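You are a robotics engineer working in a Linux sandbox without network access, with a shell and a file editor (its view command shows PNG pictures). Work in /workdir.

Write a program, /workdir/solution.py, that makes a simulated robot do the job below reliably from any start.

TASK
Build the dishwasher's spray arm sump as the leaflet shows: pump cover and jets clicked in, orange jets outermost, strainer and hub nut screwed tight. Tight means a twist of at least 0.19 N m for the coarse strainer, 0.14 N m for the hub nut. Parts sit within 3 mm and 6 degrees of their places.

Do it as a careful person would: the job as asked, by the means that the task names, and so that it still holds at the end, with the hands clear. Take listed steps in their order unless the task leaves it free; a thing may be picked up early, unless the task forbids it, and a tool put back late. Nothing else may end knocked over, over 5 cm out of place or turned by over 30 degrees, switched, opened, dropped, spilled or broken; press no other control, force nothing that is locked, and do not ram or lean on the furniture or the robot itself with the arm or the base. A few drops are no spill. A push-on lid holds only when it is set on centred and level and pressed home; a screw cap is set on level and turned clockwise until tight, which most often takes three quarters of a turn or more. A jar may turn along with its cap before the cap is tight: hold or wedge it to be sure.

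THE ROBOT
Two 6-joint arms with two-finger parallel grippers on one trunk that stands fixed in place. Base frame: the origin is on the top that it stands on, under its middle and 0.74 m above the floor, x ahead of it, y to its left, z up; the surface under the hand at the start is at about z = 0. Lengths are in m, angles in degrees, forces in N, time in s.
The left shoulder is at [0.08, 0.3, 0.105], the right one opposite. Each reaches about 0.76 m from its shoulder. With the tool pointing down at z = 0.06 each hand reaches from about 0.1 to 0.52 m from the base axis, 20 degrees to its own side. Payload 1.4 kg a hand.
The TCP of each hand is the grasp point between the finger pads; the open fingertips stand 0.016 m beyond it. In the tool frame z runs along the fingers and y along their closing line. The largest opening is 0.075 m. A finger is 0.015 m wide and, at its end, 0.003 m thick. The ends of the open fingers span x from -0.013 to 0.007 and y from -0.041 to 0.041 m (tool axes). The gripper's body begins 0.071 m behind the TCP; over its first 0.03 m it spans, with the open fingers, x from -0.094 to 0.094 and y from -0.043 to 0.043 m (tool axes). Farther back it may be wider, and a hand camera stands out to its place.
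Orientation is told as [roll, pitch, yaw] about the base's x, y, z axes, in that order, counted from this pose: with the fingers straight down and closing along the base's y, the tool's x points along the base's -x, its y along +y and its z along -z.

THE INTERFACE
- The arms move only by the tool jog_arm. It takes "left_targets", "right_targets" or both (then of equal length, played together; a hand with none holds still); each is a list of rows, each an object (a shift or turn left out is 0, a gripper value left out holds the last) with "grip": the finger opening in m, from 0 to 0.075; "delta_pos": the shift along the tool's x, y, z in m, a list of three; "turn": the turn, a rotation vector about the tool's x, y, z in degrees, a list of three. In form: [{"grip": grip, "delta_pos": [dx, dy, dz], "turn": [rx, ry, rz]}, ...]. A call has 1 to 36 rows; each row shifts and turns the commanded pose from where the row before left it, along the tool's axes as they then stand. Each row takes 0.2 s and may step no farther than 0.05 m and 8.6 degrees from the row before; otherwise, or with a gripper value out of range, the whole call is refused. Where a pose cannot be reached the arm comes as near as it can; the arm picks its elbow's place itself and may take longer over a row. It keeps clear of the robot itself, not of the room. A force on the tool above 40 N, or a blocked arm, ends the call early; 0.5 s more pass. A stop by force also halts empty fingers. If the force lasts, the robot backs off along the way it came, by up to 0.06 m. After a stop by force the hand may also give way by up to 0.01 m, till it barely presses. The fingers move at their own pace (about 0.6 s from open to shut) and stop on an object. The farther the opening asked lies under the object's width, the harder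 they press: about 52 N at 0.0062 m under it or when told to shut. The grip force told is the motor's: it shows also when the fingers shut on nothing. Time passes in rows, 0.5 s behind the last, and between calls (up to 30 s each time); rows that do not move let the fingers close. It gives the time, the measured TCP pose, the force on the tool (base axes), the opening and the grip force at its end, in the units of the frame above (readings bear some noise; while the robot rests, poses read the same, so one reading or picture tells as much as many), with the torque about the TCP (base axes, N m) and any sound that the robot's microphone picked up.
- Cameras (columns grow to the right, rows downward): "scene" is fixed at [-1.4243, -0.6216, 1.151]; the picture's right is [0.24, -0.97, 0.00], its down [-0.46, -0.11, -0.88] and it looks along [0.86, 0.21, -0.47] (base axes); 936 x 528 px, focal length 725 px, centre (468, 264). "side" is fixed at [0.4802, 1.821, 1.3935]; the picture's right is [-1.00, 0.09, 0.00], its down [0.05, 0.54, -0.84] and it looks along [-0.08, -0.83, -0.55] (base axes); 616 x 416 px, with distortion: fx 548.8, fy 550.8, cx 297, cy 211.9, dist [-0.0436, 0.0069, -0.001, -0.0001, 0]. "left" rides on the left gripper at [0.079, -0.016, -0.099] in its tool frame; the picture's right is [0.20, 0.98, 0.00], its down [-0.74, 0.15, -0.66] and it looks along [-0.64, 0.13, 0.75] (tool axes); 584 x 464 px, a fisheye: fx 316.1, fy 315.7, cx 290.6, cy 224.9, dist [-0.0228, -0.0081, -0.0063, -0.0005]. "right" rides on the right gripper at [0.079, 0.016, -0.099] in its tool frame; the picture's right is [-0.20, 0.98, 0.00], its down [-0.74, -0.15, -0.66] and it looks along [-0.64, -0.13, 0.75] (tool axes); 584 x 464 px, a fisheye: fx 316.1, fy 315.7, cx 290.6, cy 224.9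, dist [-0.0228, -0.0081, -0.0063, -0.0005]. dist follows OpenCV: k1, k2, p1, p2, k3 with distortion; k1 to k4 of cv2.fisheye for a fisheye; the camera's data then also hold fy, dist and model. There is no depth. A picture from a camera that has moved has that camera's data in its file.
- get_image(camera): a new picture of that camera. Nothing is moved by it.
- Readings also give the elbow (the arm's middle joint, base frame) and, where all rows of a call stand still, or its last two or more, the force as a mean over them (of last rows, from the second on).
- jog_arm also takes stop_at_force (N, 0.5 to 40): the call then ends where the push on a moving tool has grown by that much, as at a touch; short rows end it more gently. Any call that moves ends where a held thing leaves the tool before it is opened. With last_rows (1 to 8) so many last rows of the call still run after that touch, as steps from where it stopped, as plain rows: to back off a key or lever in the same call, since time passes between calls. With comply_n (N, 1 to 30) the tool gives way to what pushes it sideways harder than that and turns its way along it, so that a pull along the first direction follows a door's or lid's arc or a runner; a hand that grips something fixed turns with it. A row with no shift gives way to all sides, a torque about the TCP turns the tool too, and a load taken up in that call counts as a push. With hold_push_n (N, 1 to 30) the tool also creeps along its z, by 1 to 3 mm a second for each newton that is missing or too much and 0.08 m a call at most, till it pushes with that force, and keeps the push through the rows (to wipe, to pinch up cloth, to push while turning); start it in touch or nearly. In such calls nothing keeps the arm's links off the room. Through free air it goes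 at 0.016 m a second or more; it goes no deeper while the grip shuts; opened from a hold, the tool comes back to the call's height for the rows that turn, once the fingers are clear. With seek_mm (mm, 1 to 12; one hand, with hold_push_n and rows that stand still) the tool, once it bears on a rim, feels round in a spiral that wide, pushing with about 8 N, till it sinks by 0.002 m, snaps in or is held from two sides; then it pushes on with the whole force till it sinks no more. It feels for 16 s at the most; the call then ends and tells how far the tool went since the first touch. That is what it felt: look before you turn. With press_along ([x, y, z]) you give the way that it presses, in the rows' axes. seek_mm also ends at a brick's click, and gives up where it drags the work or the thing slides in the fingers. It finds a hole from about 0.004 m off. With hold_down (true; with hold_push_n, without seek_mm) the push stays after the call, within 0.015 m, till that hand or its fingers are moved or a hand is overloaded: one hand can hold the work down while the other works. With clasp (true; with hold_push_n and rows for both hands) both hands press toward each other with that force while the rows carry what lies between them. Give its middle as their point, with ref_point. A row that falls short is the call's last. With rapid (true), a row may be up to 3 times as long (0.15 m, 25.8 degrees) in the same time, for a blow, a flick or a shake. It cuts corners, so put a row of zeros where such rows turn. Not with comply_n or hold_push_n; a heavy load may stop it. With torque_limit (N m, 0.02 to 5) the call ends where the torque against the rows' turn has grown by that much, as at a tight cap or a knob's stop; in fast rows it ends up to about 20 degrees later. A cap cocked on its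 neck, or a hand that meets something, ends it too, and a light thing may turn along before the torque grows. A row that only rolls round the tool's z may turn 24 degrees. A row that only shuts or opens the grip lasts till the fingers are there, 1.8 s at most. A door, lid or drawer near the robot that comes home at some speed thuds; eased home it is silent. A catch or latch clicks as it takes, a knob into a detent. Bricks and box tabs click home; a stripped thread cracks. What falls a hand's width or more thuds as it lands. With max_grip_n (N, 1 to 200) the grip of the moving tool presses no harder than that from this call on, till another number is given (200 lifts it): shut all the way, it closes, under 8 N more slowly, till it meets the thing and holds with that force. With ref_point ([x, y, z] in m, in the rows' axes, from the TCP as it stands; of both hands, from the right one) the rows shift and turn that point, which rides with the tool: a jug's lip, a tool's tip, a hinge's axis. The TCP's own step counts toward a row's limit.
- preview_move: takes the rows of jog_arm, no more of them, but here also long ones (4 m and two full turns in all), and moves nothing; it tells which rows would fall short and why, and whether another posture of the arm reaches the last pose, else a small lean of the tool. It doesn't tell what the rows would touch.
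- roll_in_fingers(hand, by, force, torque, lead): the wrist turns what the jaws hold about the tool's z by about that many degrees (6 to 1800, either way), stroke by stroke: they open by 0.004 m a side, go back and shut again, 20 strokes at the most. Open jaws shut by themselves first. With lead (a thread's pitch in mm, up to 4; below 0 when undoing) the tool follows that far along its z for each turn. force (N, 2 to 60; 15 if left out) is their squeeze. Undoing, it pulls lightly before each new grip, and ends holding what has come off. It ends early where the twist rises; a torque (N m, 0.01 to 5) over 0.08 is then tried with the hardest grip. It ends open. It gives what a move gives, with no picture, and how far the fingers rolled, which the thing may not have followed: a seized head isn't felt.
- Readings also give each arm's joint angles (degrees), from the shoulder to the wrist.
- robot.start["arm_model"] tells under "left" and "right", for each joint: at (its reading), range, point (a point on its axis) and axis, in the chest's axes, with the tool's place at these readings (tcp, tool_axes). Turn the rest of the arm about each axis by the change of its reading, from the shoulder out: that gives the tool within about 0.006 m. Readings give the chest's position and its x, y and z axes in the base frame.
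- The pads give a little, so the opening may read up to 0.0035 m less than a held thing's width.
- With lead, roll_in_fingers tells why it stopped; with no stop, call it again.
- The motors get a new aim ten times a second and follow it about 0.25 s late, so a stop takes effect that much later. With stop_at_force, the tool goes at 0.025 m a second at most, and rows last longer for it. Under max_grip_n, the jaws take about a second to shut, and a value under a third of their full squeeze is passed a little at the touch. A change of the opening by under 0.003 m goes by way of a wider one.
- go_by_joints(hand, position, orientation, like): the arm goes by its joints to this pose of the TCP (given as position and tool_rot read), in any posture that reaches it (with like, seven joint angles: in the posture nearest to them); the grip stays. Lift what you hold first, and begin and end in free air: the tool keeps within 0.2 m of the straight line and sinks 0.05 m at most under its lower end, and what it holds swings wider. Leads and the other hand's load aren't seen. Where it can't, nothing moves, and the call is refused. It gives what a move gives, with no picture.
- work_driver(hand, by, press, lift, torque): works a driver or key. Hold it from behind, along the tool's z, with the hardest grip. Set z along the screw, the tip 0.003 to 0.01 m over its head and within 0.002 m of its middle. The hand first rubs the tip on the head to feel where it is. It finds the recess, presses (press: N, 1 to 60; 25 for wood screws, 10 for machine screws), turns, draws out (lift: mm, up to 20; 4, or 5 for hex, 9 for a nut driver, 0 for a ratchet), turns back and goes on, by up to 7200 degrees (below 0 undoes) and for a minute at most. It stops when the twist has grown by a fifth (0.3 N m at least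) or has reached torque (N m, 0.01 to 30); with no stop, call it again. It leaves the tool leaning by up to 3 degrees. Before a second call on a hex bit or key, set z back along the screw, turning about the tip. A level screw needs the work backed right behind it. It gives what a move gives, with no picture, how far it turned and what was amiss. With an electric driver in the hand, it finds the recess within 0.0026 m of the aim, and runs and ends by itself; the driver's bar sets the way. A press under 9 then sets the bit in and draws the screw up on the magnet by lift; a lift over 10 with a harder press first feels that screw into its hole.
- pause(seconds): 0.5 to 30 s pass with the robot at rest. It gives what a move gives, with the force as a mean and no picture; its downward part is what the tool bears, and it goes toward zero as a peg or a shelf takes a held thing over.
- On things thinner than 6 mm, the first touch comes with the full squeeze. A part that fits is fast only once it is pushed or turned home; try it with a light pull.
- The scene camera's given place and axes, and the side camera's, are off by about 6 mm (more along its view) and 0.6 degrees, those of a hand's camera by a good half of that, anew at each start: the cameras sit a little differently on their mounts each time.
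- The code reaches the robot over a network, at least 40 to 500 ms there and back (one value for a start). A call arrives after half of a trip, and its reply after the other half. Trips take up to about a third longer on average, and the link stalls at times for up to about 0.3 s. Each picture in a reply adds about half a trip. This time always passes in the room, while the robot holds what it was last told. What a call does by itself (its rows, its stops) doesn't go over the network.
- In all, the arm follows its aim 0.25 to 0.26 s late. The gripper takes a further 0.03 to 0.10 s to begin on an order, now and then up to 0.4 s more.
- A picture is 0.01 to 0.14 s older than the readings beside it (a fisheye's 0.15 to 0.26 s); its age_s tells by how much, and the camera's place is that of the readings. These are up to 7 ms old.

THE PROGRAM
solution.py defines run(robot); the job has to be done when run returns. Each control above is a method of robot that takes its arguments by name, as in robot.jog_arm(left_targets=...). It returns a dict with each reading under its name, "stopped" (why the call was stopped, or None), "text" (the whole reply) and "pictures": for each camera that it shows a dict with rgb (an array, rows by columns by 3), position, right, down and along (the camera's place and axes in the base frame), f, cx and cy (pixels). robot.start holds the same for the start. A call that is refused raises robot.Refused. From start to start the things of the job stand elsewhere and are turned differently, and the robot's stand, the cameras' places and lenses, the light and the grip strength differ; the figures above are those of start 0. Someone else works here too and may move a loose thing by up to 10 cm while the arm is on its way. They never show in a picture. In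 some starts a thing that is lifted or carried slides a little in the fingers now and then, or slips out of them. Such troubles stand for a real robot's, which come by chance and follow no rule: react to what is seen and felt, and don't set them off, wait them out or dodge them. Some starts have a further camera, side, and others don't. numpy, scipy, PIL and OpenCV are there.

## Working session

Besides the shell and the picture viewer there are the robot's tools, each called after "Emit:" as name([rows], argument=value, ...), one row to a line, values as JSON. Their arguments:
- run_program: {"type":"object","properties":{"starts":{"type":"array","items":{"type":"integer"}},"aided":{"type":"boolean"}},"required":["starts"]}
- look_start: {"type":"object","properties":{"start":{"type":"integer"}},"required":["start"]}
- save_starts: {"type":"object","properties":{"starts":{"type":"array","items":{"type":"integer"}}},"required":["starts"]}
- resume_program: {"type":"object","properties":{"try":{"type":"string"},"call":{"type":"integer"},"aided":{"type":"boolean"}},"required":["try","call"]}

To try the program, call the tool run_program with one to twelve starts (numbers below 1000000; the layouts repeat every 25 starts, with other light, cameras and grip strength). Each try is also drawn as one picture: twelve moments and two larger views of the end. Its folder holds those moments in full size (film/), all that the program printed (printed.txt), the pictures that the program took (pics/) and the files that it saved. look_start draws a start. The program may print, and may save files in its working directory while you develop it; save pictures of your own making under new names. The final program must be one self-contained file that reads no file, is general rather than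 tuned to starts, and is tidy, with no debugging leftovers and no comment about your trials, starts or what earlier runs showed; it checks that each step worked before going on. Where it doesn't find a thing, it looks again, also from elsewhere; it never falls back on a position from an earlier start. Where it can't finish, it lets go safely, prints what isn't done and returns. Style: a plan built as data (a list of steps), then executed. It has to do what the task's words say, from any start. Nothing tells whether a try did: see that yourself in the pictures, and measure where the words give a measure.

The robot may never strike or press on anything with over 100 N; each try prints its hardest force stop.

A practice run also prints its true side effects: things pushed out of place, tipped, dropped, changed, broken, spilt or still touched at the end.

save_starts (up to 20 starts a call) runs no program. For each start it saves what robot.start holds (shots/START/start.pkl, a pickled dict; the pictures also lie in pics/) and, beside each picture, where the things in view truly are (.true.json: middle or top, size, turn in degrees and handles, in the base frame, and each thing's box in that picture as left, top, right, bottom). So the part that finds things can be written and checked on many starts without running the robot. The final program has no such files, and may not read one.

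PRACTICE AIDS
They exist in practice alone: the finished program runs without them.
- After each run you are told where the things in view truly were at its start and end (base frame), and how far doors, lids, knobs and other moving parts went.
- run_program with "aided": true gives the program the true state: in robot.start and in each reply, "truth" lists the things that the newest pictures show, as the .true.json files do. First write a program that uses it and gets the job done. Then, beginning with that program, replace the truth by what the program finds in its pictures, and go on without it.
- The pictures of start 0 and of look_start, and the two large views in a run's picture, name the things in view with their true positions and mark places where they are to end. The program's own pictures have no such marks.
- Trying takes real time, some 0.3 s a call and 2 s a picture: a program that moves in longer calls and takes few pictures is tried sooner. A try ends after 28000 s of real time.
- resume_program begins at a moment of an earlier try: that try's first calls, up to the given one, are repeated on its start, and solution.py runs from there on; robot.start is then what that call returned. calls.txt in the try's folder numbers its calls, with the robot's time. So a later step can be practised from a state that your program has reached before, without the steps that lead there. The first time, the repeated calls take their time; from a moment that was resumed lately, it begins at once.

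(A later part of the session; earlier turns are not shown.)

Emit:
run_program(starts=[151,154,158,163,164,166,170,172,159,167,168,160], aided=true)

```text
start 151: the program ran to its end; ended at 1640 s after 1002 calls; force stops 0; side effects: none; picture: runs/018_start151/film.png
truly, at the start (base frame, m): pump impeller middle [0.432, -0.427, 0.03], turned 22.0 degrees; check valve middle [0.323, -0.5, 0.035], turned -90.0 degrees; steel screen middle [0.373, 0.195, 0.039], turned 0.0 degrees; fine filter middle [0.481, -0.36, 0.049], turned -90.0 degrees; thrust washer middle [0.263, -0.498, 0.028], turned -90.0 degrees; new spray arm middle [0.273, -0.17, 0.026], turned -90.0 degrees; pump cover middle [0.188, -0.217, 0.014], turned 115.0 degrees; coarse strainer middle [0.492, -0.608, 0.026], turned 156.0 degrees; hub nut middle [0.165, -0.515, 0.011], turned 80.0 degrees; drive jet middle [0.265, -0.403, 0.033], turned -90.0 degrees; wash jet middle [0.323, -0.355, 0.033], turned -90.0 degrees; wash jet middle [0.323, -0.451, 0.033], turned -90.0 degrees; wash jet middle [0.265, -0.355, 0.033], turned -90.0 degrees; wash jet middle [0.265, -0.451, 0.033], turned -90.0 degrees; drive jet middle [0.323, -0.403, 0.033], turned -90.0 degrees; steel brush cup middle [0.253, -0.61, 0.043], turned 0.0 degrees
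truly, at the end (base frame, m): steel screen middle [0.431, -0.159, 0.081], turned -90.0 degrees; fine filter middle [0.419, -0.086, 0.057], turned -74.0 degrees; new spray arm middle [0.461, -0.159, 0.124], turned -91.0 degrees; coarse strainer middle [0.419, -0.085, 0.079], turned -88.0 degrees; hub nut middle [0.461, -0.159, 0.144], turned 105.0 degrees; wash jet middle [0.462, -0.107, 0.136], turned -3.0 degrees; wash jet middle [0.459, -0.211, 0.135], turned 3.0 degrees; wash jet middle [0.458, -0.251, 0.135], turned 2.0 degrees; drive jet middle [0.458, -0.291, 0.135], turned 0.0 degrees; small soap bottle middle [0.338, -0.615, 0.059], turned -90.0 degrees; dishwasher sump middle [0.429, -0.159, 0.083], turned -90.0 degrees; steel brush cup middle [0.253, -0.61, 0.043], turned 0.0 degrees; sump board middle [0.371, -0.14, 0.017], turned -90.0 degrees; dish towel middle [0.511, 0.315, 0.02], its own corners [[0.38, 0.371, 0.002], [0.47, 0.332, 0.001], [0.645, 0.288, 0.002], [0.507, 0.222, 0.0]], 22% lying open; spray arm sump leaflet middle [0.649, -0.131, 0.133], turned -91.0 degrees; bamboo caddy middle [0.64, -0.565, 0.02], turned 0.0 degrees
insert the impeller: the impeller is not where it was
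screw the coarse strainer: the coarse strainer cannot be set in as it is held
screw the hub nut: there is no clear way for the hand
click the blue jet: the blue jet has popped out again
The sump is built.

start 154: the program ran to its end; ended at 1554 s after 848 calls; force stops 0; side effects: none; picture: runs/018_start154/film.png
truly, at the start (base frame, m): pump impeller middle [0.207, -0.422, 0.02], turned 83.0 degrees; check valve middle [0.323, -0.5, 0.035], turned -90.0 degrees; steel screen middle [0.373, 0.195, 0.039], turned 0.0 degrees; fine filter middle [0.481, -0.36, 0.049], turned -90.0 degrees; thrust washer middle [0.263, -0.498, 0.028], turned -90.0 degrees; new spray arm middle [0.239, -0.124, 0.026], turned 57.0 degrees; pump cover middle [0.391, -0.345, 0.032], turned -90.0 degrees; coarse strainer middle [0.497, -0.6, 0.027], turned -175.0 degrees; hub nut middle [0.444, -0.439, 0.029], turned -137.0 degrees; drive jet middle [0.265, -0.403, 0.033], turned -90.0 degrees; wash jet middle [0.323, -0.355, 0.033], turned -90.0 degrees; wash jet middle [0.323, -0.451, 0.033], turned -90.0 degrees; wash jet middle [0.265, -0.355, 0.033], turned -90.0 degrees; wash jet middle [0.265, -0.451, 0.033], turned -90.0 degrees; drive jet middle [0.323, -0.403, 0.033], turned -90.0 degrees; steel brush cup middle [0.253, -0.61, 0.043], turned 0.0 degrees
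truly, at the end (base frame, m): steel screen middle [0.43, -0.16, 0.081], turned -90.0 degrees; fine filter middle [0.421, -0.086, 0.057], turned -30.0 degrees; new spray arm middle [0.463, -0.16, 0.124], turned 91.0 degrees; coarse strainer middle [0.42, -0.086, 0.079], turned -119.0 degrees; hub nut middle [0.462, -0.16, 0.144], turned -47.0 degrees; wash jet middle [0.464, -0.212, 0.135], turned -74.0 degrees; wash jet middle [0.465, -0.252, 0.135], turned -10.0 degrees; wash jet middle [0.461, -0.108, 0.135], turned 28.0 degrees; drive jet middle [0.466, -0.292, 0.135], turned -19.0 degrees; small soap bottle middle [0.338, -0.615, 0.059], turned -90.0 degrees; dishwasher sump middle [0.43, -0.16, 0.083], turned -90.0 degrees; steel brush cup middle [0.253, -0.61, 0.043], turned 0.0 degrees; sump board middle [0.373, -0.14, 0.017], turned -90.0 degrees; dish towel middle [0.512, 0.315, 0.021], its own corners [[0.38, 0.371, 0.003], [0.47, 0.332, 0.001], [0.645, 0.288, 0.002], [0.507, 0.222, 0.0]], 23% lying open; bamboo caddy middle [0.64, -0.565, 0.02], turned 0.0 degrees; spray arm sump leaflet middle [0.653, -0.112, 0.133], turned -90.0 degrees
screw the coarse strainer: the coarse strainer cannot be set in as it is held
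The sump is built.

start 158: the program ran to its end; ended at 1533 s after 989 calls; force stops 0; side effects: none; picture: runs/018_start158/film.png
truly, at the start (base frame, m): pump impeller middle [0.482, -0.562, 0.012], turned 46.0 degrees; check valve middle [0.323, -0.5, 0.035], turned -90.0 degrees; steel screen middle [0.373, 0.195, 0.039], turned 0.0 degrees; fine filter middle [0.481, -0.36, 0.049], turned -90.0 degrees; thrust washer middle [0.263, -0.498, 0.028], turned -90.0 degrees; new spray arm middle [0.186, -0.142, 0.019], turned 104.0 degrees; pump cover middle [0.403, -0.38, 0.032], turned -98.0 degrees; coarse strainer middle [0.383, -0.513, 0.049], turned -21.0 degrees; hub nut middle [0.201, -0.412, 0.011], turned 59.0 degrees; drive jet middle [0.265, -0.403, 0.033], turned -90.0 degrees; wash jet middle [0.323, -0.355, 0.033], turned -90.0 degrees; wash jet middle [0.323, -0.451, 0.033], turned -90.0 degrees; wash jet middle [0.265, -0.355, 0.033], turned -90.0 degrees; wash jet middle [0.265, -0.451, 0.033], turned -90.0 degrees; drive jet middle [0.323, -0.403, 0.033], turned -90.0 degrees; steel brush cup middle [0.253, -0.61, 0.043], turned 0.0 degrees
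truly, at the end (base frame, m): pump impeller middle [0.437, -0.231, 0.038], turned 171.0 degrees; check valve middle [0.393, -0.165, 0.045], turned -35.0 degrees; steel screen middle [0.433, -0.163, 0.081], turned -91.0 degrees; fine filter middle [0.425, -0.088, 0.058], turned -68.0 degrees; thrust washer middle [0.466, -0.162, 0.114], turned -65.0 degrees; new spray arm middle [0.466, -0.163, 0.124], turned 88.0 degrees; pump cover middle [0.438, -0.23, 0.043], turned 98.0 degrees; coarse strainer middle [0.425, -0.088, 0.079], turned 72.0 degrees; hub nut middle [0.466, -0.163, 0.144], turned 91.0 degrees; drive jet middle [0.471, -0.031, 0.136], turned 44.0 degrees; wash jet middle [0.463, -0.255, 0.135], turned 0.0 degrees; wash jet middle [0.468, -0.111, 0.136], turned -111.0 degrees; wash jet middle [0.47, -0.071, 0.136], turned 21.0 degrees; wash jet middle [0.464, -0.215, 0.135], turned 11.0 degrees; drive jet middle [0.462, -0.295, 0.135], turned -48.0 degrees; dishwasher sump middle [0.434, -0.162, 0.083], turned -91.0 degrees
insert the impeller: the impeller cannot be turned the right way up
click the pump cover: the pump cover is not where it was
The sump is built.

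start 163: the program ran to its end; ended at 530 s after 327 calls; force stops 0; side effects: none; picture: runs/018_start163/film.png
truly, at the start (base frame, m): pump impeller middle [0.38, -0.454, 0.03], turned 39.0 degrees; check valve middle [0.323, -0.5, 0.035], turned -90.0 degrees; steel screen middle [0.373, 0.195, 0.039], turned 0.0 degrees; fine filter middle [0.481, -0.36, 0.049], turned -90.0 degrees; thrust washer middle [0.263, -0.498, 0.028], turned -90.0 degrees; new spray arm middle [0.191, -0.181, 0.008], turned -88.0 degrees; pump cover middle [0.391, -0.345, 0.032], turned -90.0 degrees; coarse strainer middle [0.441, -0.604, 0.026], turned -148.0 degrees; hub nut middle [0.36, -0.554, 0.016], turned 174.0 degrees; drive jet middle [0.265, -0.403, 0.033], turned -90.0 degrees; wash jet middle [0.323, -0.355, 0.033], turned -90.0 degrees; wash jet middle [0.323, -0.451, 0.033], turned -90.0 degrees; wash jet middle [0.265, -0.355, 0.033], turned -90.0 degrees; wash jet middle [0.265, -0.451, 0.033], turned -90.0 degrees; drive jet middle [0.323, -0.403, 0.033], turned -90.0 degrees; steel brush cup middle [0.253, -0.61, 0.043], turned 0.0 degrees
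truly, at the end (base frame, m): pump impeller middle [0.437, -0.228, 0.038], turned -112.0 degrees; steel screen middle [0.431, -0.16, 0.081], turned -90.0 degrees; fine filter middle [0.421, -0.085, 0.057], turned -61.0 degrees; thrust washer middle [0.263, -0.498, 0.028], turned -90.0 degrees; new spray arm middle [0.191, -0.181, 0.008], turned -88.0 degrees; pump cover middle [0.436, -0.228, 0.042], turned 28.0 degrees; coarse strainer middle [0.42, -0.086, 0.083], turned -39.0 degrees; hub nut middle [0.36, -0.554, 0.016], turned 174.0 degrees; drive jet middle [0.265, -0.403, 0.033], turned -90.0 degrees; wash jet middle [0.323, -0.355, 0.033], turned -90.0 degrees; wash jet middle [0.323, -0.451, 0.033], turned -90.0 degrees; wash jet middle [0.265, -0.355, 0.033], turned -90.0 degrees; wash jet middle [0.265, -0.451, 0.033], turned -90.0 degrees; drive jet middle [0.323, -0.403, 0.033], turned -90.0 degrees; small soap bottle middle [0.338, -0.615, 0.059], turned -90.0 degrees; dishwasher sump middle [0.431, -0.16, 0.083], turned -90.0 degrees
screw the coarse strainer: the coarse strainer is not where it was
screw the coarse strainer: the coarse strainer is not seen on its thread
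screw the coarse strainer: the coarse strainer is not seen on its thread
screw the coarse strainer: the coarse strainer is not seen on its thread
screw the coarse strainer: the coarse strainer is not seen on its thread
Not done: screw the coarse strainer; insert the thrust washer; insert the spray arm; screw the hub nut; align the spray arm; click the blue jet; click the blue jet; align the spray arm; click the blue jet; click the blue jet; align the spray arm; click the orange jet; click the orange jet; align the spray arm

start 164: the program ran to its end; ended at 1493 s after 799 calls; force stops 0; side effects: none; picture: runs/018_start164/film.png
truly, at the start (base frame, m): pump impeller middle [0.207, -0.459, 0.02], turned 107.0 degrees; check valve middle [0.323, -0.5, 0.035], turned -90.0 degrees; steel screen middle [0.373, 0.195, 0.039], turned 0.0 degrees; fine filter middle [0.481, -0.36, 0.049], turned -90.0 degrees; thrust washer middle [0.263, -0.498, 0.028], turned -90.0 degrees; new spray arm middle [0.196, -0.082, 0.022], turned 116.0 degrees; pump cover middle [0.391, -0.345, 0.032], turned -90.0 degrees; coarse strainer middle [0.454, -0.561, 0.031], turned 167.0 degrees; hub nut middle [0.432, -0.433, 0.029], turned 114.0 degrees; drive jet middle [0.265, -0.403, 0.033], turned -90.0 degrees; wash jet middle [0.323, -0.355, 0.033], turned -90.0 degrees; wash jet middle [0.323, -0.451, 0.033], turned -90.0 degrees; wash jet middle [0.265, -0.355, 0.033], turned -90.0 degrees; wash jet middle [0.265, -0.451, 0.033], turned -90.0 degrees; drive jet middle [0.323, -0.403, 0.033], turned -90.0 degrees; steel brush cup middle [0.253, -0.61, 0.043], turned 0.0 degrees
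truly, at the end (base frame, m): pump impeller middle [0.435, -0.228, 0.039], turned -8.0 degrees; check valve middle [0.392, -0.162, 0.045], turned 105.0 degrees; steel screen middle [0.431, -0.161, 0.081], turned -91.0 degrees; fine filter middle [0.422, -0.085, 0.058], turned -62.0 degrees; thrust washer middle [0.463, -0.16, 0.115], turned -69.0 degrees; new spray arm middle [0.463, -0.16, 0.125], turned 88.0 degrees; pump cover middle [0.436, -0.228, 0.043], turned 90.0 degrees; coarse strainer middle [0.422, -0.085, 0.08], turned -103.0 degrees; hub nut middle [0.463, -0.16, 0.144], turned -169.0 degrees; drive jet middle [0.468, -0.028, 0.136], turned 15.0 degrees; wash jet middle [0.459, -0.252, 0.136], turned 15.0 degrees; wash jet middle [0.461, -0.212, 0.136], turned -1.0 degrees; wash jet middle [0.467, -0.068, 0.136], turned -38.0 degrees; wash jet middle [0.465, -0.108, 0.136], turned 30.0 degrees; drive jet middle [0.458, -0.292, 0.136], turned 3.0 degrees; small soap bottle middle [0.338, -0.615, 0.059], turned -90.0 degrees
The sump is built.

start 166: the program ran to its end; ended at 1522 s after 967 calls; force stops 0; side effects: none; picture: runs/018_start166/film.png
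truly, at the start (base frame, m): pump impeller middle [0.203, -0.239, 0.02], turned 132.0 degrees; check valve middle [0.323, -0.5, 0.035], turned -90.0 degrees; steel screen middle [0.373, 0.195, 0.039], turned 0.0 degrees; fine filter middle [0.481, -0.36, 0.049], turned -90.0 degrees; thrust washer middle [0.263, -0.498, 0.028], turned -90.0 degrees; new spray arm middle [0.273, -0.17, 0.026], turned -90.0 degrees; pump cover middle [0.389, -0.414, 0.032], turned 100.0 degrees; coarse strainer middle [0.49, -0.502, 0.049], turned -168.0 degrees; hub nut middle [0.204, -0.52, 0.011], turned -49.0 degrees; drive jet middle [0.265, -0.403, 0.033], turned -90.0 degrees; wash jet middle [0.323, -0.355, 0.033], turned -90.0 degrees; wash jet middle [0.323, -0.451, 0.033], turned -90.0 degrees; wash jet middle [0.265, -0.355, 0.033], turned -90.0 degrees; wash jet middle [0.265, -0.451, 0.033], turned -90.0 degrees; drive jet middle [0.323, -0.403, 0.033], turned -90.0 degrees; steel brush cup middle [0.253, -0.61, 0.043], turned 0.0 degrees
truly, at the end (base frame, m): steel screen middle [0.429, -0.162, 0.081], turned -90.0 degrees; fine filter middle [0.421, -0.087, 0.058], turned -93.0 degrees; new spray arm middle [0.463, -0.16, 0.125], turned -88.0 degrees; coarse strainer middle [0.421, -0.086, 0.079], turned -106.0 degrees; hub nut middle [0.463, -0.16, 0.144], turned -3.0 degrees; drive jet middle [0.459, -0.028, 0.136], turned -27.0 degrees; wash jet middle [0.461, -0.108, 0.136], turned -25.0 degrees; wash jet middle [0.464, -0.212, 0.136], turned 33.0 degrees; wash jet middle [0.46, -0.068, 0.136], turned -23.0 degrees; wash jet middle [0.466, -0.252, 0.135], turned 33.0 degrees; drive jet middle [0.467, -0.292, 0.135], turned 10.0 degrees; small soap bottle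 middle [0.338, -0.615, 0.059], turned -90.0 degrees; dishwasher sump middle [0.431, -0.16, 0.083], turned -90.0 degrees; steel brush cup middle [0.253, -0.61, 0.043], turned 0.0 degrees; sump board middle [0.373, -0.14, 0.018], turned -90.0 degrees; dish towel middle [0.512, 0.315, 0.02], its own corners [[0.38, 0.371, 0.002], [0.47, 0.332, 0.001], [0.645, 0.288, 0.002], [0.507, 0.222, 0.0]], 22% lying open
click the blue jet: the blue jet does not go in
click the blue jet: the blue jet does not go in
The sump is built.

start 170: the program ran to its end; ended at 1756 s after 952 calls; force stops 0; side effects: none; picture: runs/018_start170/film.png
truly, at the start (base frame, m): pump impeller middle [0.202, -0.533, 0.012], turned 78.0 degrees; check valve middle [0.323, -0.5, 0.035], turned -90.0 degrees; steel screen middle [0.373, 0.195, 0.039], turned 0.0 degrees; fine filter middle [0.481, -0.36, 0.049], turned -90.0 degrees; thrust washer middle [0.263, -0.498, 0.028], turned -90.0 degrees; new spray arm middle [0.25, -0.184, 0.026], turned 106.0 degrees; pump cover middle [0.408, -0.41, 0.032], turned 174.0 degrees; coarse strainer middle [0.432, -0.596, 0.027], turned -2.0 degrees; hub nut middle [0.18, -0.41, 0.011], turned -131.0 degrees; drive jet middle [0.265, -0.403, 0.033], turned -90.0 degrees; wash jet middle [0.323, -0.355, 0.033], turned -90.0 degrees; wash jet middle [0.323, -0.451, 0.033], turned -90.0 degrees; wash jet middle [0.265, -0.355, 0.033], turned -90.0 degrees; wash jet middle [0.265, -0.451, 0.033], turned -90.0 degrees; drive jet middle [0.323, -0.403, 0.033], turned -90.0 degrees; steel brush cup middle [0.253, -0.61, 0.043], turned 0.0 degrees
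truly, at the end (base frame, m): pump impeller middle [0.434, -0.228, 0.038], turned 38.0 degrees; check valve middle [0.39, -0.163, 0.045], turned -36.0 degrees; steel screen middle [0.427, -0.161, 0.081], turned -90.0 degrees; fine filter middle [0.419, -0.085, 0.057], turned -85.0 degrees; thrust washer middle [0.461, -0.159, 0.114], turned -59.0 degrees; new spray arm middle [0.461, -0.159, 0.124], turned 92.0 degrees; pump cover middle [0.434, -0.227, 0.043], turned 175.0 degrees; coarse strainer middle [0.419, -0.085, 0.079], turned 152.0 degrees; hub nut middle [0.461, -0.159, 0.144], turned -119.0 degrees; drive jet middle [0.457, -0.027, 0.136], turned 33.0 degrees; wash jet middle [0.458, -0.067, 0.136], turned -1.0 degrees; wash jet middle [0.463, -0.211, 0.135], turned -148.0 degrees; wash jet middle [0.464, -0.251, 0.135], turned 8.0 degrees; wash jet middle [0.46, -0.107, 0.136], turned -14.0 degrees; drive jet middle [0.465, -0.291, 0.135], turned -27.0 degrees; small soap bottle middle [0.338, -0.615, 0.059], turned -90.0 degrees
screw the coarse strainer: the fingers do not get round the coarse strainer
screw the coarse strainer: the coarse strainer cannot be set in as it is held
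screw the coarse strainer: the coarse strainer does not go in
The sump is built.

start 172: the program ran to its end; ended at 1648 s after 814 calls; force stops 0; side effects: none; picture: runs/018_start172/film.png
truly, at the start (base frame, m): pump impeller middle [0.195, -0.506, 0.012], turned 164.0 degrees; check valve middle [0.323, -0.5, 0.035], turned -90.0 degrees; steel screen middle [0.373, 0.195, 0.039], turned 0.0 degrees; fine filter middle [0.481, -0.36, 0.049], turned -90.0 degrees; thrust washer middle [0.263, -0.498, 0.028], turned -90.0 degrees; new spray arm middle [0.204, -0.158, 0.022], turned 111.0 degrees; pump cover middle [0.196, -0.358, 0.023], turned 49.0 degrees; coarse strainer middle [0.454, -0.466, 0.049], turned -115.0 degrees; hub nut middle [0.416, -0.571, 0.011], turned 112.0 degrees; drive jet middle [0.265, -0.403, 0.033], turned -90.0 degrees; wash jet middle [0.323, -0.355, 0.033], turned -90.0 degrees; wash jet middle [0.323, -0.451, 0.033], turned -90.0 degrees; wash jet middle [0.265, -0.355, 0.033], turned -90.0 degrees; wash jet middle [0.265, -0.451, 0.033], turned -90.0 degrees; drive jet middle [0.323, -0.403, 0.033], turned -90.0 degrees; steel brush cup middle [0.253, -0.61, 0.043], turned 0.0 degrees
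truly, at the end (base frame, m): pump impeller middle [0.435, -0.228, 0.038], turned 149.0 degrees; steel screen middle [0.432, -0.16, 0.081], turned -90.0 degrees; fine filter middle [0.422, -0.085, 0.057], turned -91.0 degrees; new spray arm middle [0.463, -0.16, 0.124], turned -90.0 degrees; pump cover middle [0.436, -0.228, 0.042], turned 30.0 degrees; coarse strainer middle [0.421, -0.085, 0.079], turned -15.0 degrees; hub nut middle [0.463, -0.16, 0.144], turned -155.0 degrees; drive jet middle [0.463, -0.292, 0.135], turned -35.0 degrees; wash jet middle [0.462, -0.068, 0.136], turned 20.0 degrees; wash jet middle [0.463, -0.108, 0.135], turned 19.0 degrees; wash jet middle [0.463, -0.252, 0.135], turned -15.0 degrees; wash jet middle [0.463, -0.212, 0.135], turned 32.0 degrees; small soap bottle middle [0.338, -0.615, 0.059], turned -90.0 degrees; dishwasher sump middle [0.431, -0.16, 0.083], turned -90.0 degrees; steel brush cup middle [0.25, -0.612, 0.043], turned 1.0 degrees; sump board middle [0.373, -0.14, 0.017], turned -90.0 degrees
screw the coarse strainer: the jaws have not shut on the coarse strainer
screw the coarse strainer: the coarse strainer cannot be taken hold of where it lies
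screw the coarse strainer: the coarse strainer cannot be taken hold of where it lies
The sump is built.

start 159: the program ran to its end; ended at 1324 s after 828 calls; force stops 0; side effects: none; picture: runs/018_start159/film.png
truly, at the start (base frame, m): pump impeller middle [0.491, -0.427, 0.03], turned 7.0 degrees; check valve middle [0.323, -0.5, 0.035], turned -90.0 degrees; steel screen middle [0.373, 0.195, 0.039], turned 0.0 degrees; fine filter middle [0.481, -0.36, 0.049], turned -90.0 degrees; thrust washer middle [0.263, -0.498, 0.028], turned -90.0 degrees; new spray arm middle [0.198, -0.142, 0.021], turned 109.0 degrees; pump cover middle [0.391, -0.345, 0.032], turned -90.0 degrees; coarse strainer middle [0.187, -0.449, 0.031], turned 31.0 degrees; hub nut middle [0.425, -0.548, 0.011], turned -46.0 degrees; drive jet middle [0.265, -0.403, 0.033], turned -90.0 degrees; wash jet middle [0.323, -0.355, 0.033], turned -90.0 degrees; wash jet middle [0.323, -0.451, 0.033], turned -90.0 degrees; wash jet middle [0.265, -0.355, 0.033], turned -90.0 degrees; wash jet middle [0.265, -0.451, 0.033], turned -90.0 degrees; drive jet middle [0.323, -0.403, 0.033], turned -90.0 degrees; steel brush cup middle [0.253, -0.61, 0.043], turned 0.0 degrees
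truly, at the end (base frame, m): pump impeller middle [0.435, -0.228, 0.038], turned 21.0 degrees; check valve middle [0.391, -0.163, 0.045], turned -58.0 degrees; steel screen middle [0.429, -0.161, 0.081], turned -90.0 degrees; fine filter middle [0.42, -0.085, 0.057], turned -65.0 degrees; thrust washer middle [0.462, -0.16, 0.114], turned -53.0 degrees; new spray arm middle [0.462, -0.16, 0.124], turned 89.0 degrees; pump cover middle [0.435, -0.228, 0.043], turned 94.0 degrees; coarse strainer middle [0.42, -0.086, 0.079], turned 70.0 degrees; hub nut middle [0.462, -0.16, 0.144], turned 74.0 degrees; drive jet middle [0.464, -0.028, 0.136], turned -31.0 degrees; wash jet middle [0.46, -0.252, 0.135], turned -32.0 degrees; wash jet middle [0.463, -0.108, 0.136], turned -97.0 degrees; wash jet middle [0.464, -0.068, 0.136], turned 44.0 degrees; wash jet middle [0.461, -0.212, 0.135], turned 18.0 degrees; drive jet middle [0.46, -0.292, 0.135], turned -18.0 degrees; small soap bottle middle [0.338, -0.615, 0.059], turned -90.0 degrees
insert the spray arm: the spray arm is not where it was
The sump is built.

start 167: the program ran to its end; ended at 1442 s after 795 calls; force stops 0; side effects: none; picture: runs/018_start167/film.png
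truly, at the start (base frame, m): pump impeller middle [0.427, -0.579, 0.012], turned -70.0 degrees; check valve middle [0.323, -0.5, 0.035], turned -90.0 degrees; steel screen middle [0.373, 0.195, 0.039], turned 0.0 degrees; fine filter middle [0.481, -0.36, 0.049], turned -90.0 degrees; thrust washer middle [0.263, -0.498, 0.028], turned -90.0 degrees; new spray arm middle [0.273, -0.17, 0.026], turned -90.0 degrees; pump cover middle [0.17, -0.213, 0.014], turned -11.0 degrees; coarse strainer middle [0.424, -0.46, 0.049], turned -100.0 degrees; hub nut middle [0.197, -0.495, 0.016], turned 67.0 degrees; drive jet middle [0.265, -0.403, 0.033], turned -90.0 degrees; wash jet middle [0.323, -0.355, 0.033], turned -90.0 degrees; wash jet middle [0.323, -0.451, 0.033], turned -90.0 degrees; wash jet middle [0.265, -0.355, 0.033], turned -90.0 degrees; wash jet middle [0.265, -0.451, 0.033], turned -90.0 degrees; drive jet middle [0.323, -0.403, 0.033], turned -90.0 degrees; steel brush cup middle [0.253, -0.61, 0.043], turned 0.0 degrees
truly, at the end (base frame, m): steel screen middle [0.431, -0.159, 0.081], turned -90.0 degrees; fine filter middle [0.421, -0.085, 0.057], turned -71.0 degrees; new spray arm middle [0.464, -0.16, 0.124], turned -92.0 degrees; coarse strainer middle [0.421, -0.086, 0.079], turned -16.0 degrees; hub nut middle [0.463, -0.16, 0.144], turned -152.0 degrees; wash jet middle [0.465, -0.108, 0.136], turned -112.0 degrees; wash jet middle [0.461, -0.252, 0.135], turned 1.0 degrees; wash jet middle [0.462, -0.212, 0.135], turned 1.0 degrees; drive jet middle [0.46, -0.292, 0.135], turned 2.0 degrees; small soap bottle middle [0.338, -0.615, 0.059], turned -90.0 degrees; dishwasher sump middle [0.431, -0.16, 0.083], turned -90.0 degrees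; steel brush cup middle [0.253, -0.61, 0.043], turned 0.0 degrees; sump board middle [0.373, -0.14, 0.017], turned -90.0 degrees; dish towel middle [0.511, 0.315, 0.021], its own corners [[0.38, 0.371, 0.002], [0.47, 0.332, 0.001], [0.645, 0.288, 0.002], [0.507, 0.222, 0.0]], 22% lying open; spray arm sump leaflet middle [0.643, -0.125, 0.133], turned -90.0 degrees; bamboo caddy middle [0.64, -0.565, 0.02], turned 0.0 degrees
insert the thrust washer: the arm cannot reach that far
The sump is built.

start 168: the program ran to its end; ended at 952 s after 466 calls; force stops 0; side effects: none; picture: runs/018_start168/film.png
truly, at the start (base frame, m): pump impeller middle [0.183, -0.508, 0.012], turned 16.0 degrees; check valve middle [0.323, -0.5, 0.035], turned -90.0 degrees; steel screen middle [0.373, 0.195, 0.039], turned 0.0 degrees; fine filter middle [0.481, -0.36, 0.049], turned -90.0 degrees; thrust washer middle [0.263, -0.498, 0.028], turned -90.0 degrees; new spray arm middle [0.196, -0.05, 0.023], turned 136.0 degrees; pump cover middle [0.487, -0.558, 0.014], turned -54.0 degrees; coarse strainer middle [0.478, -0.46, 0.049], turned -90.0 degrees; drive jet middle [0.265, -0.403, 0.033], turned -90.0 degrees; wash jet middle [0.323, -0.355, 0.033], turned -90.0 degrees; wash jet middle [0.323, -0.451, 0.033], turned -90.0 degrees; wash jet middle [0.265, -0.355, 0.033], turned -90.0 degrees; wash jet middle [0.265, -0.451, 0.033], turned -90.0 degrees; drive jet middle [0.323, -0.403, 0.033], turned -90.0 degrees; steel brush cup middle [0.253, -0.61, 0.043], turned 0.0 degrees; dish towel middle [0.511, 0.316, 0.022], its own corners [[0.38, 0.371, 0.003], [0.47, 0.332, 0.001], [0.645, 0.288, 0.002], [0.508, 0.222, 0.0]], 22% lying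 open
truly, at the end (base frame, m): steel screen middle [0.43, -0.16, 0.081], turned -90.0 degrees; fine filter middle [0.421, -0.086, 0.057], turned 117.0 degrees; new spray arm middle [0.463, -0.16, 0.124], turned 43.0 degrees; coarse strainer middle [0.422, -0.085, 0.079], turned -18.0 degrees; hub nut middle [0.152, -0.297, 0.011], turned -94.0 degrees; drive jet middle [0.265, -0.403, 0.033], turned -90.0 degrees; wash jet middle [0.323, -0.355, 0.033], turned -90.0 degrees; wash jet middle [0.323, -0.451, 0.033], turned -90.0 degrees; wash jet middle [0.265, -0.355, 0.033], turned -90.0 degrees; wash jet middle [0.265, -0.451, 0.033], turned -90.0 degrees; drive jet middle [0.323, -0.403, 0.033], turned -90.0 degrees; sump board middle [0.373, -0.14, 0.017], turned -90.0 degrees; steel brush cup middle [0.253, -0.61, 0.043], turned 0.0 degrees; dishwasher sump middle [0.431, -0.16, 0.083], turned -90.0 degrees; small soap bottle middle [0.338, -0.615, 0.059], turned -90.0 degrees; dish towel middle [0.511, 0.315, 0.021], its own corners [[0.379, 0.371, 0.003], [0.47, 0.332, 0.001], [0.645, 0.288, 0.002], [0.507, 0.222, 0.0]], 22% lying open
click the pump cover: the fine filter has been moved
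click the pump cover: the fine filter has been moved
click the pump cover: the fine filter has been moved
screw the hub nut: the fingers do not get round the hub nut
screw the hub nut: the sump is nowhere to be seen
screw the hub nut: the sump is nowhere to be seen
screw the hub nut: the sump is nowhere to be seen
screw the hub nut: the sump is nowhere to be seen
Not done: screw the hub nut; align the spray arm; click the blue jet; click the blue jet; align the spray arm; click the blue jet; click the blue jet; align the spray arm; click the orange jet; click the orange jet; align the spray arm

start 160: the program ran to its end; ended at 717 s after 439 calls; force stops 0; side effects: none; picture: runs/018_start160/film.png
truly, at the start (base frame, m): pump impeller middle [0.398, -0.425, 0.03], turned -90.0 degrees; check valve middle [0.323, -0.5, 0.035], turned -90.0 degrees; steel screen middle [0.373, 0.195, 0.039], turned 0.0 degrees; fine filter middle [0.481, -0.36, 0.049], turned -90.0 degrees; thrust washer middle [0.263, -0.498, 0.028], turned -90.0 degrees; new spray arm middle [0.179, -0.157, 0.008], turned 94.0 degrees; pump cover middle [0.382, -0.497, 0.032], turned -173.0 degrees; coarse strainer middle [0.491, -0.589, 0.026], turned -164.0 degrees; hub nut middle [0.198, -0.412, 0.011], turned 15.0 degrees; drive jet middle [0.265, -0.403, 0.033], turned -90.0 degrees; wash jet middle [0.323, -0.355, 0.033], turned -90.0 degrees; wash jet middle [0.323, -0.451, 0.033], turned -90.0 degrees; wash jet middle [0.265, -0.355, 0.033], turned -90.0 degrees; wash jet middle [0.265, -0.451, 0.033], turned -90.0 degrees; drive jet middle [0.323, -0.403, 0.033], turned -90.0 degrees; steel brush cup middle [0.253, -0.61, 0.043], turned 0.0 degrees
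truly, at the end (base frame, m): steel screen middle [0.432, -0.16, 0.081], turned -90.0 degrees; fine filter middle [0.422, -0.086, 0.057], turned -34.0 degrees; thrust washer middle [0.263, -0.498, 0.028], turned -90.0 degrees; new spray arm middle [0.179, -0.157, 0.008], turned 94.0 degrees; coarse strainer middle [0.491, -0.589, 0.026], turned -164.0 degrees; hub nut middle [0.198, -0.412, 0.011], turned 15.0 degrees; drive jet middle [0.265, -0.403, 0.033], turned -90.0 degrees; wash jet middle [0.323, -0.355, 0.033], turned -90.0 degrees; wash jet middle [0.323, -0.451, 0.033], turned -90.0 degrees; wash jet middle [0.265, -0.355, 0.033], turned -90.0 degrees; wash jet middle [0.265, -0.451, 0.033], turned -90.0 degrees; drive jet middle [0.323, -0.403, 0.033], turned -90.0 degrees; dishwasher sump middle [0.431, -0.161, 0.083], turned -90.0 degrees; small soap bottle middle [0.338, -0.615, 0.059], turned -90.0 degrees; sump board middle [0.374, -0.14, 0.017], turned -90.0 degrees; steel brush cup middle [0.253, -0.61, 0.043], turned 0.0 degrees
insert the check valve: the check valve does not go in
insert the fine filter: the fine filter is not where it was
insert the fine filter: no fine filter is to be seen
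screw the coarse strainer: the coarse strainer cannot be taken hold of where it lies
screw the coarse strainer: the coarse strainer cannot be taken hold of where it lies
screw the coarse strainer: the coarse strainer cannot be taken hold of where it lies
screw the coarse strainer: the coarse strainer cannot be taken hold of where it lies
screw the coarse strainer: the coarse strainer cannot be taken hold of where it lies
Not done: screw the coarse strainer; insert the thrust washer; insert the spray arm; screw the hub nut; align the spray arm; click the blue jet; click the blue jet; align the spray arm; click the blue jet; click the blue jet; align the spray arm; click the orange jet; click the orange jet; align the spray arm
```

```bash
cd /workdir; ls; wc -l src/*.py; ls runs | tail -15
```

```text
dev
old
pics
runs
shots
solution.py
src
start0
   103 src/a_geometry.py
   172 src/b_shapes.py
    60 src/c_gripper.py
   224 src/d_matching.py
    33 src/devlog.py
    87 src/e_chain.py
   297 src/f_arm.py
   125 src/g_parts.py
    39 src/h_room.py
   161 src/i_kinds.py
   110 src/j_finding.py
   198 src/k_bench.py
   227 src/l_hand.py
   124 src/m_choosing.py
   356 src/n_job.py
  2316 total
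017_start123
017_start126
017_start147
018_start151
018_start154
018_start158
018_start159
018_start160
018_start163
018_start164
018_start166
018_start167
018_start168
018_start170
018_start172
```

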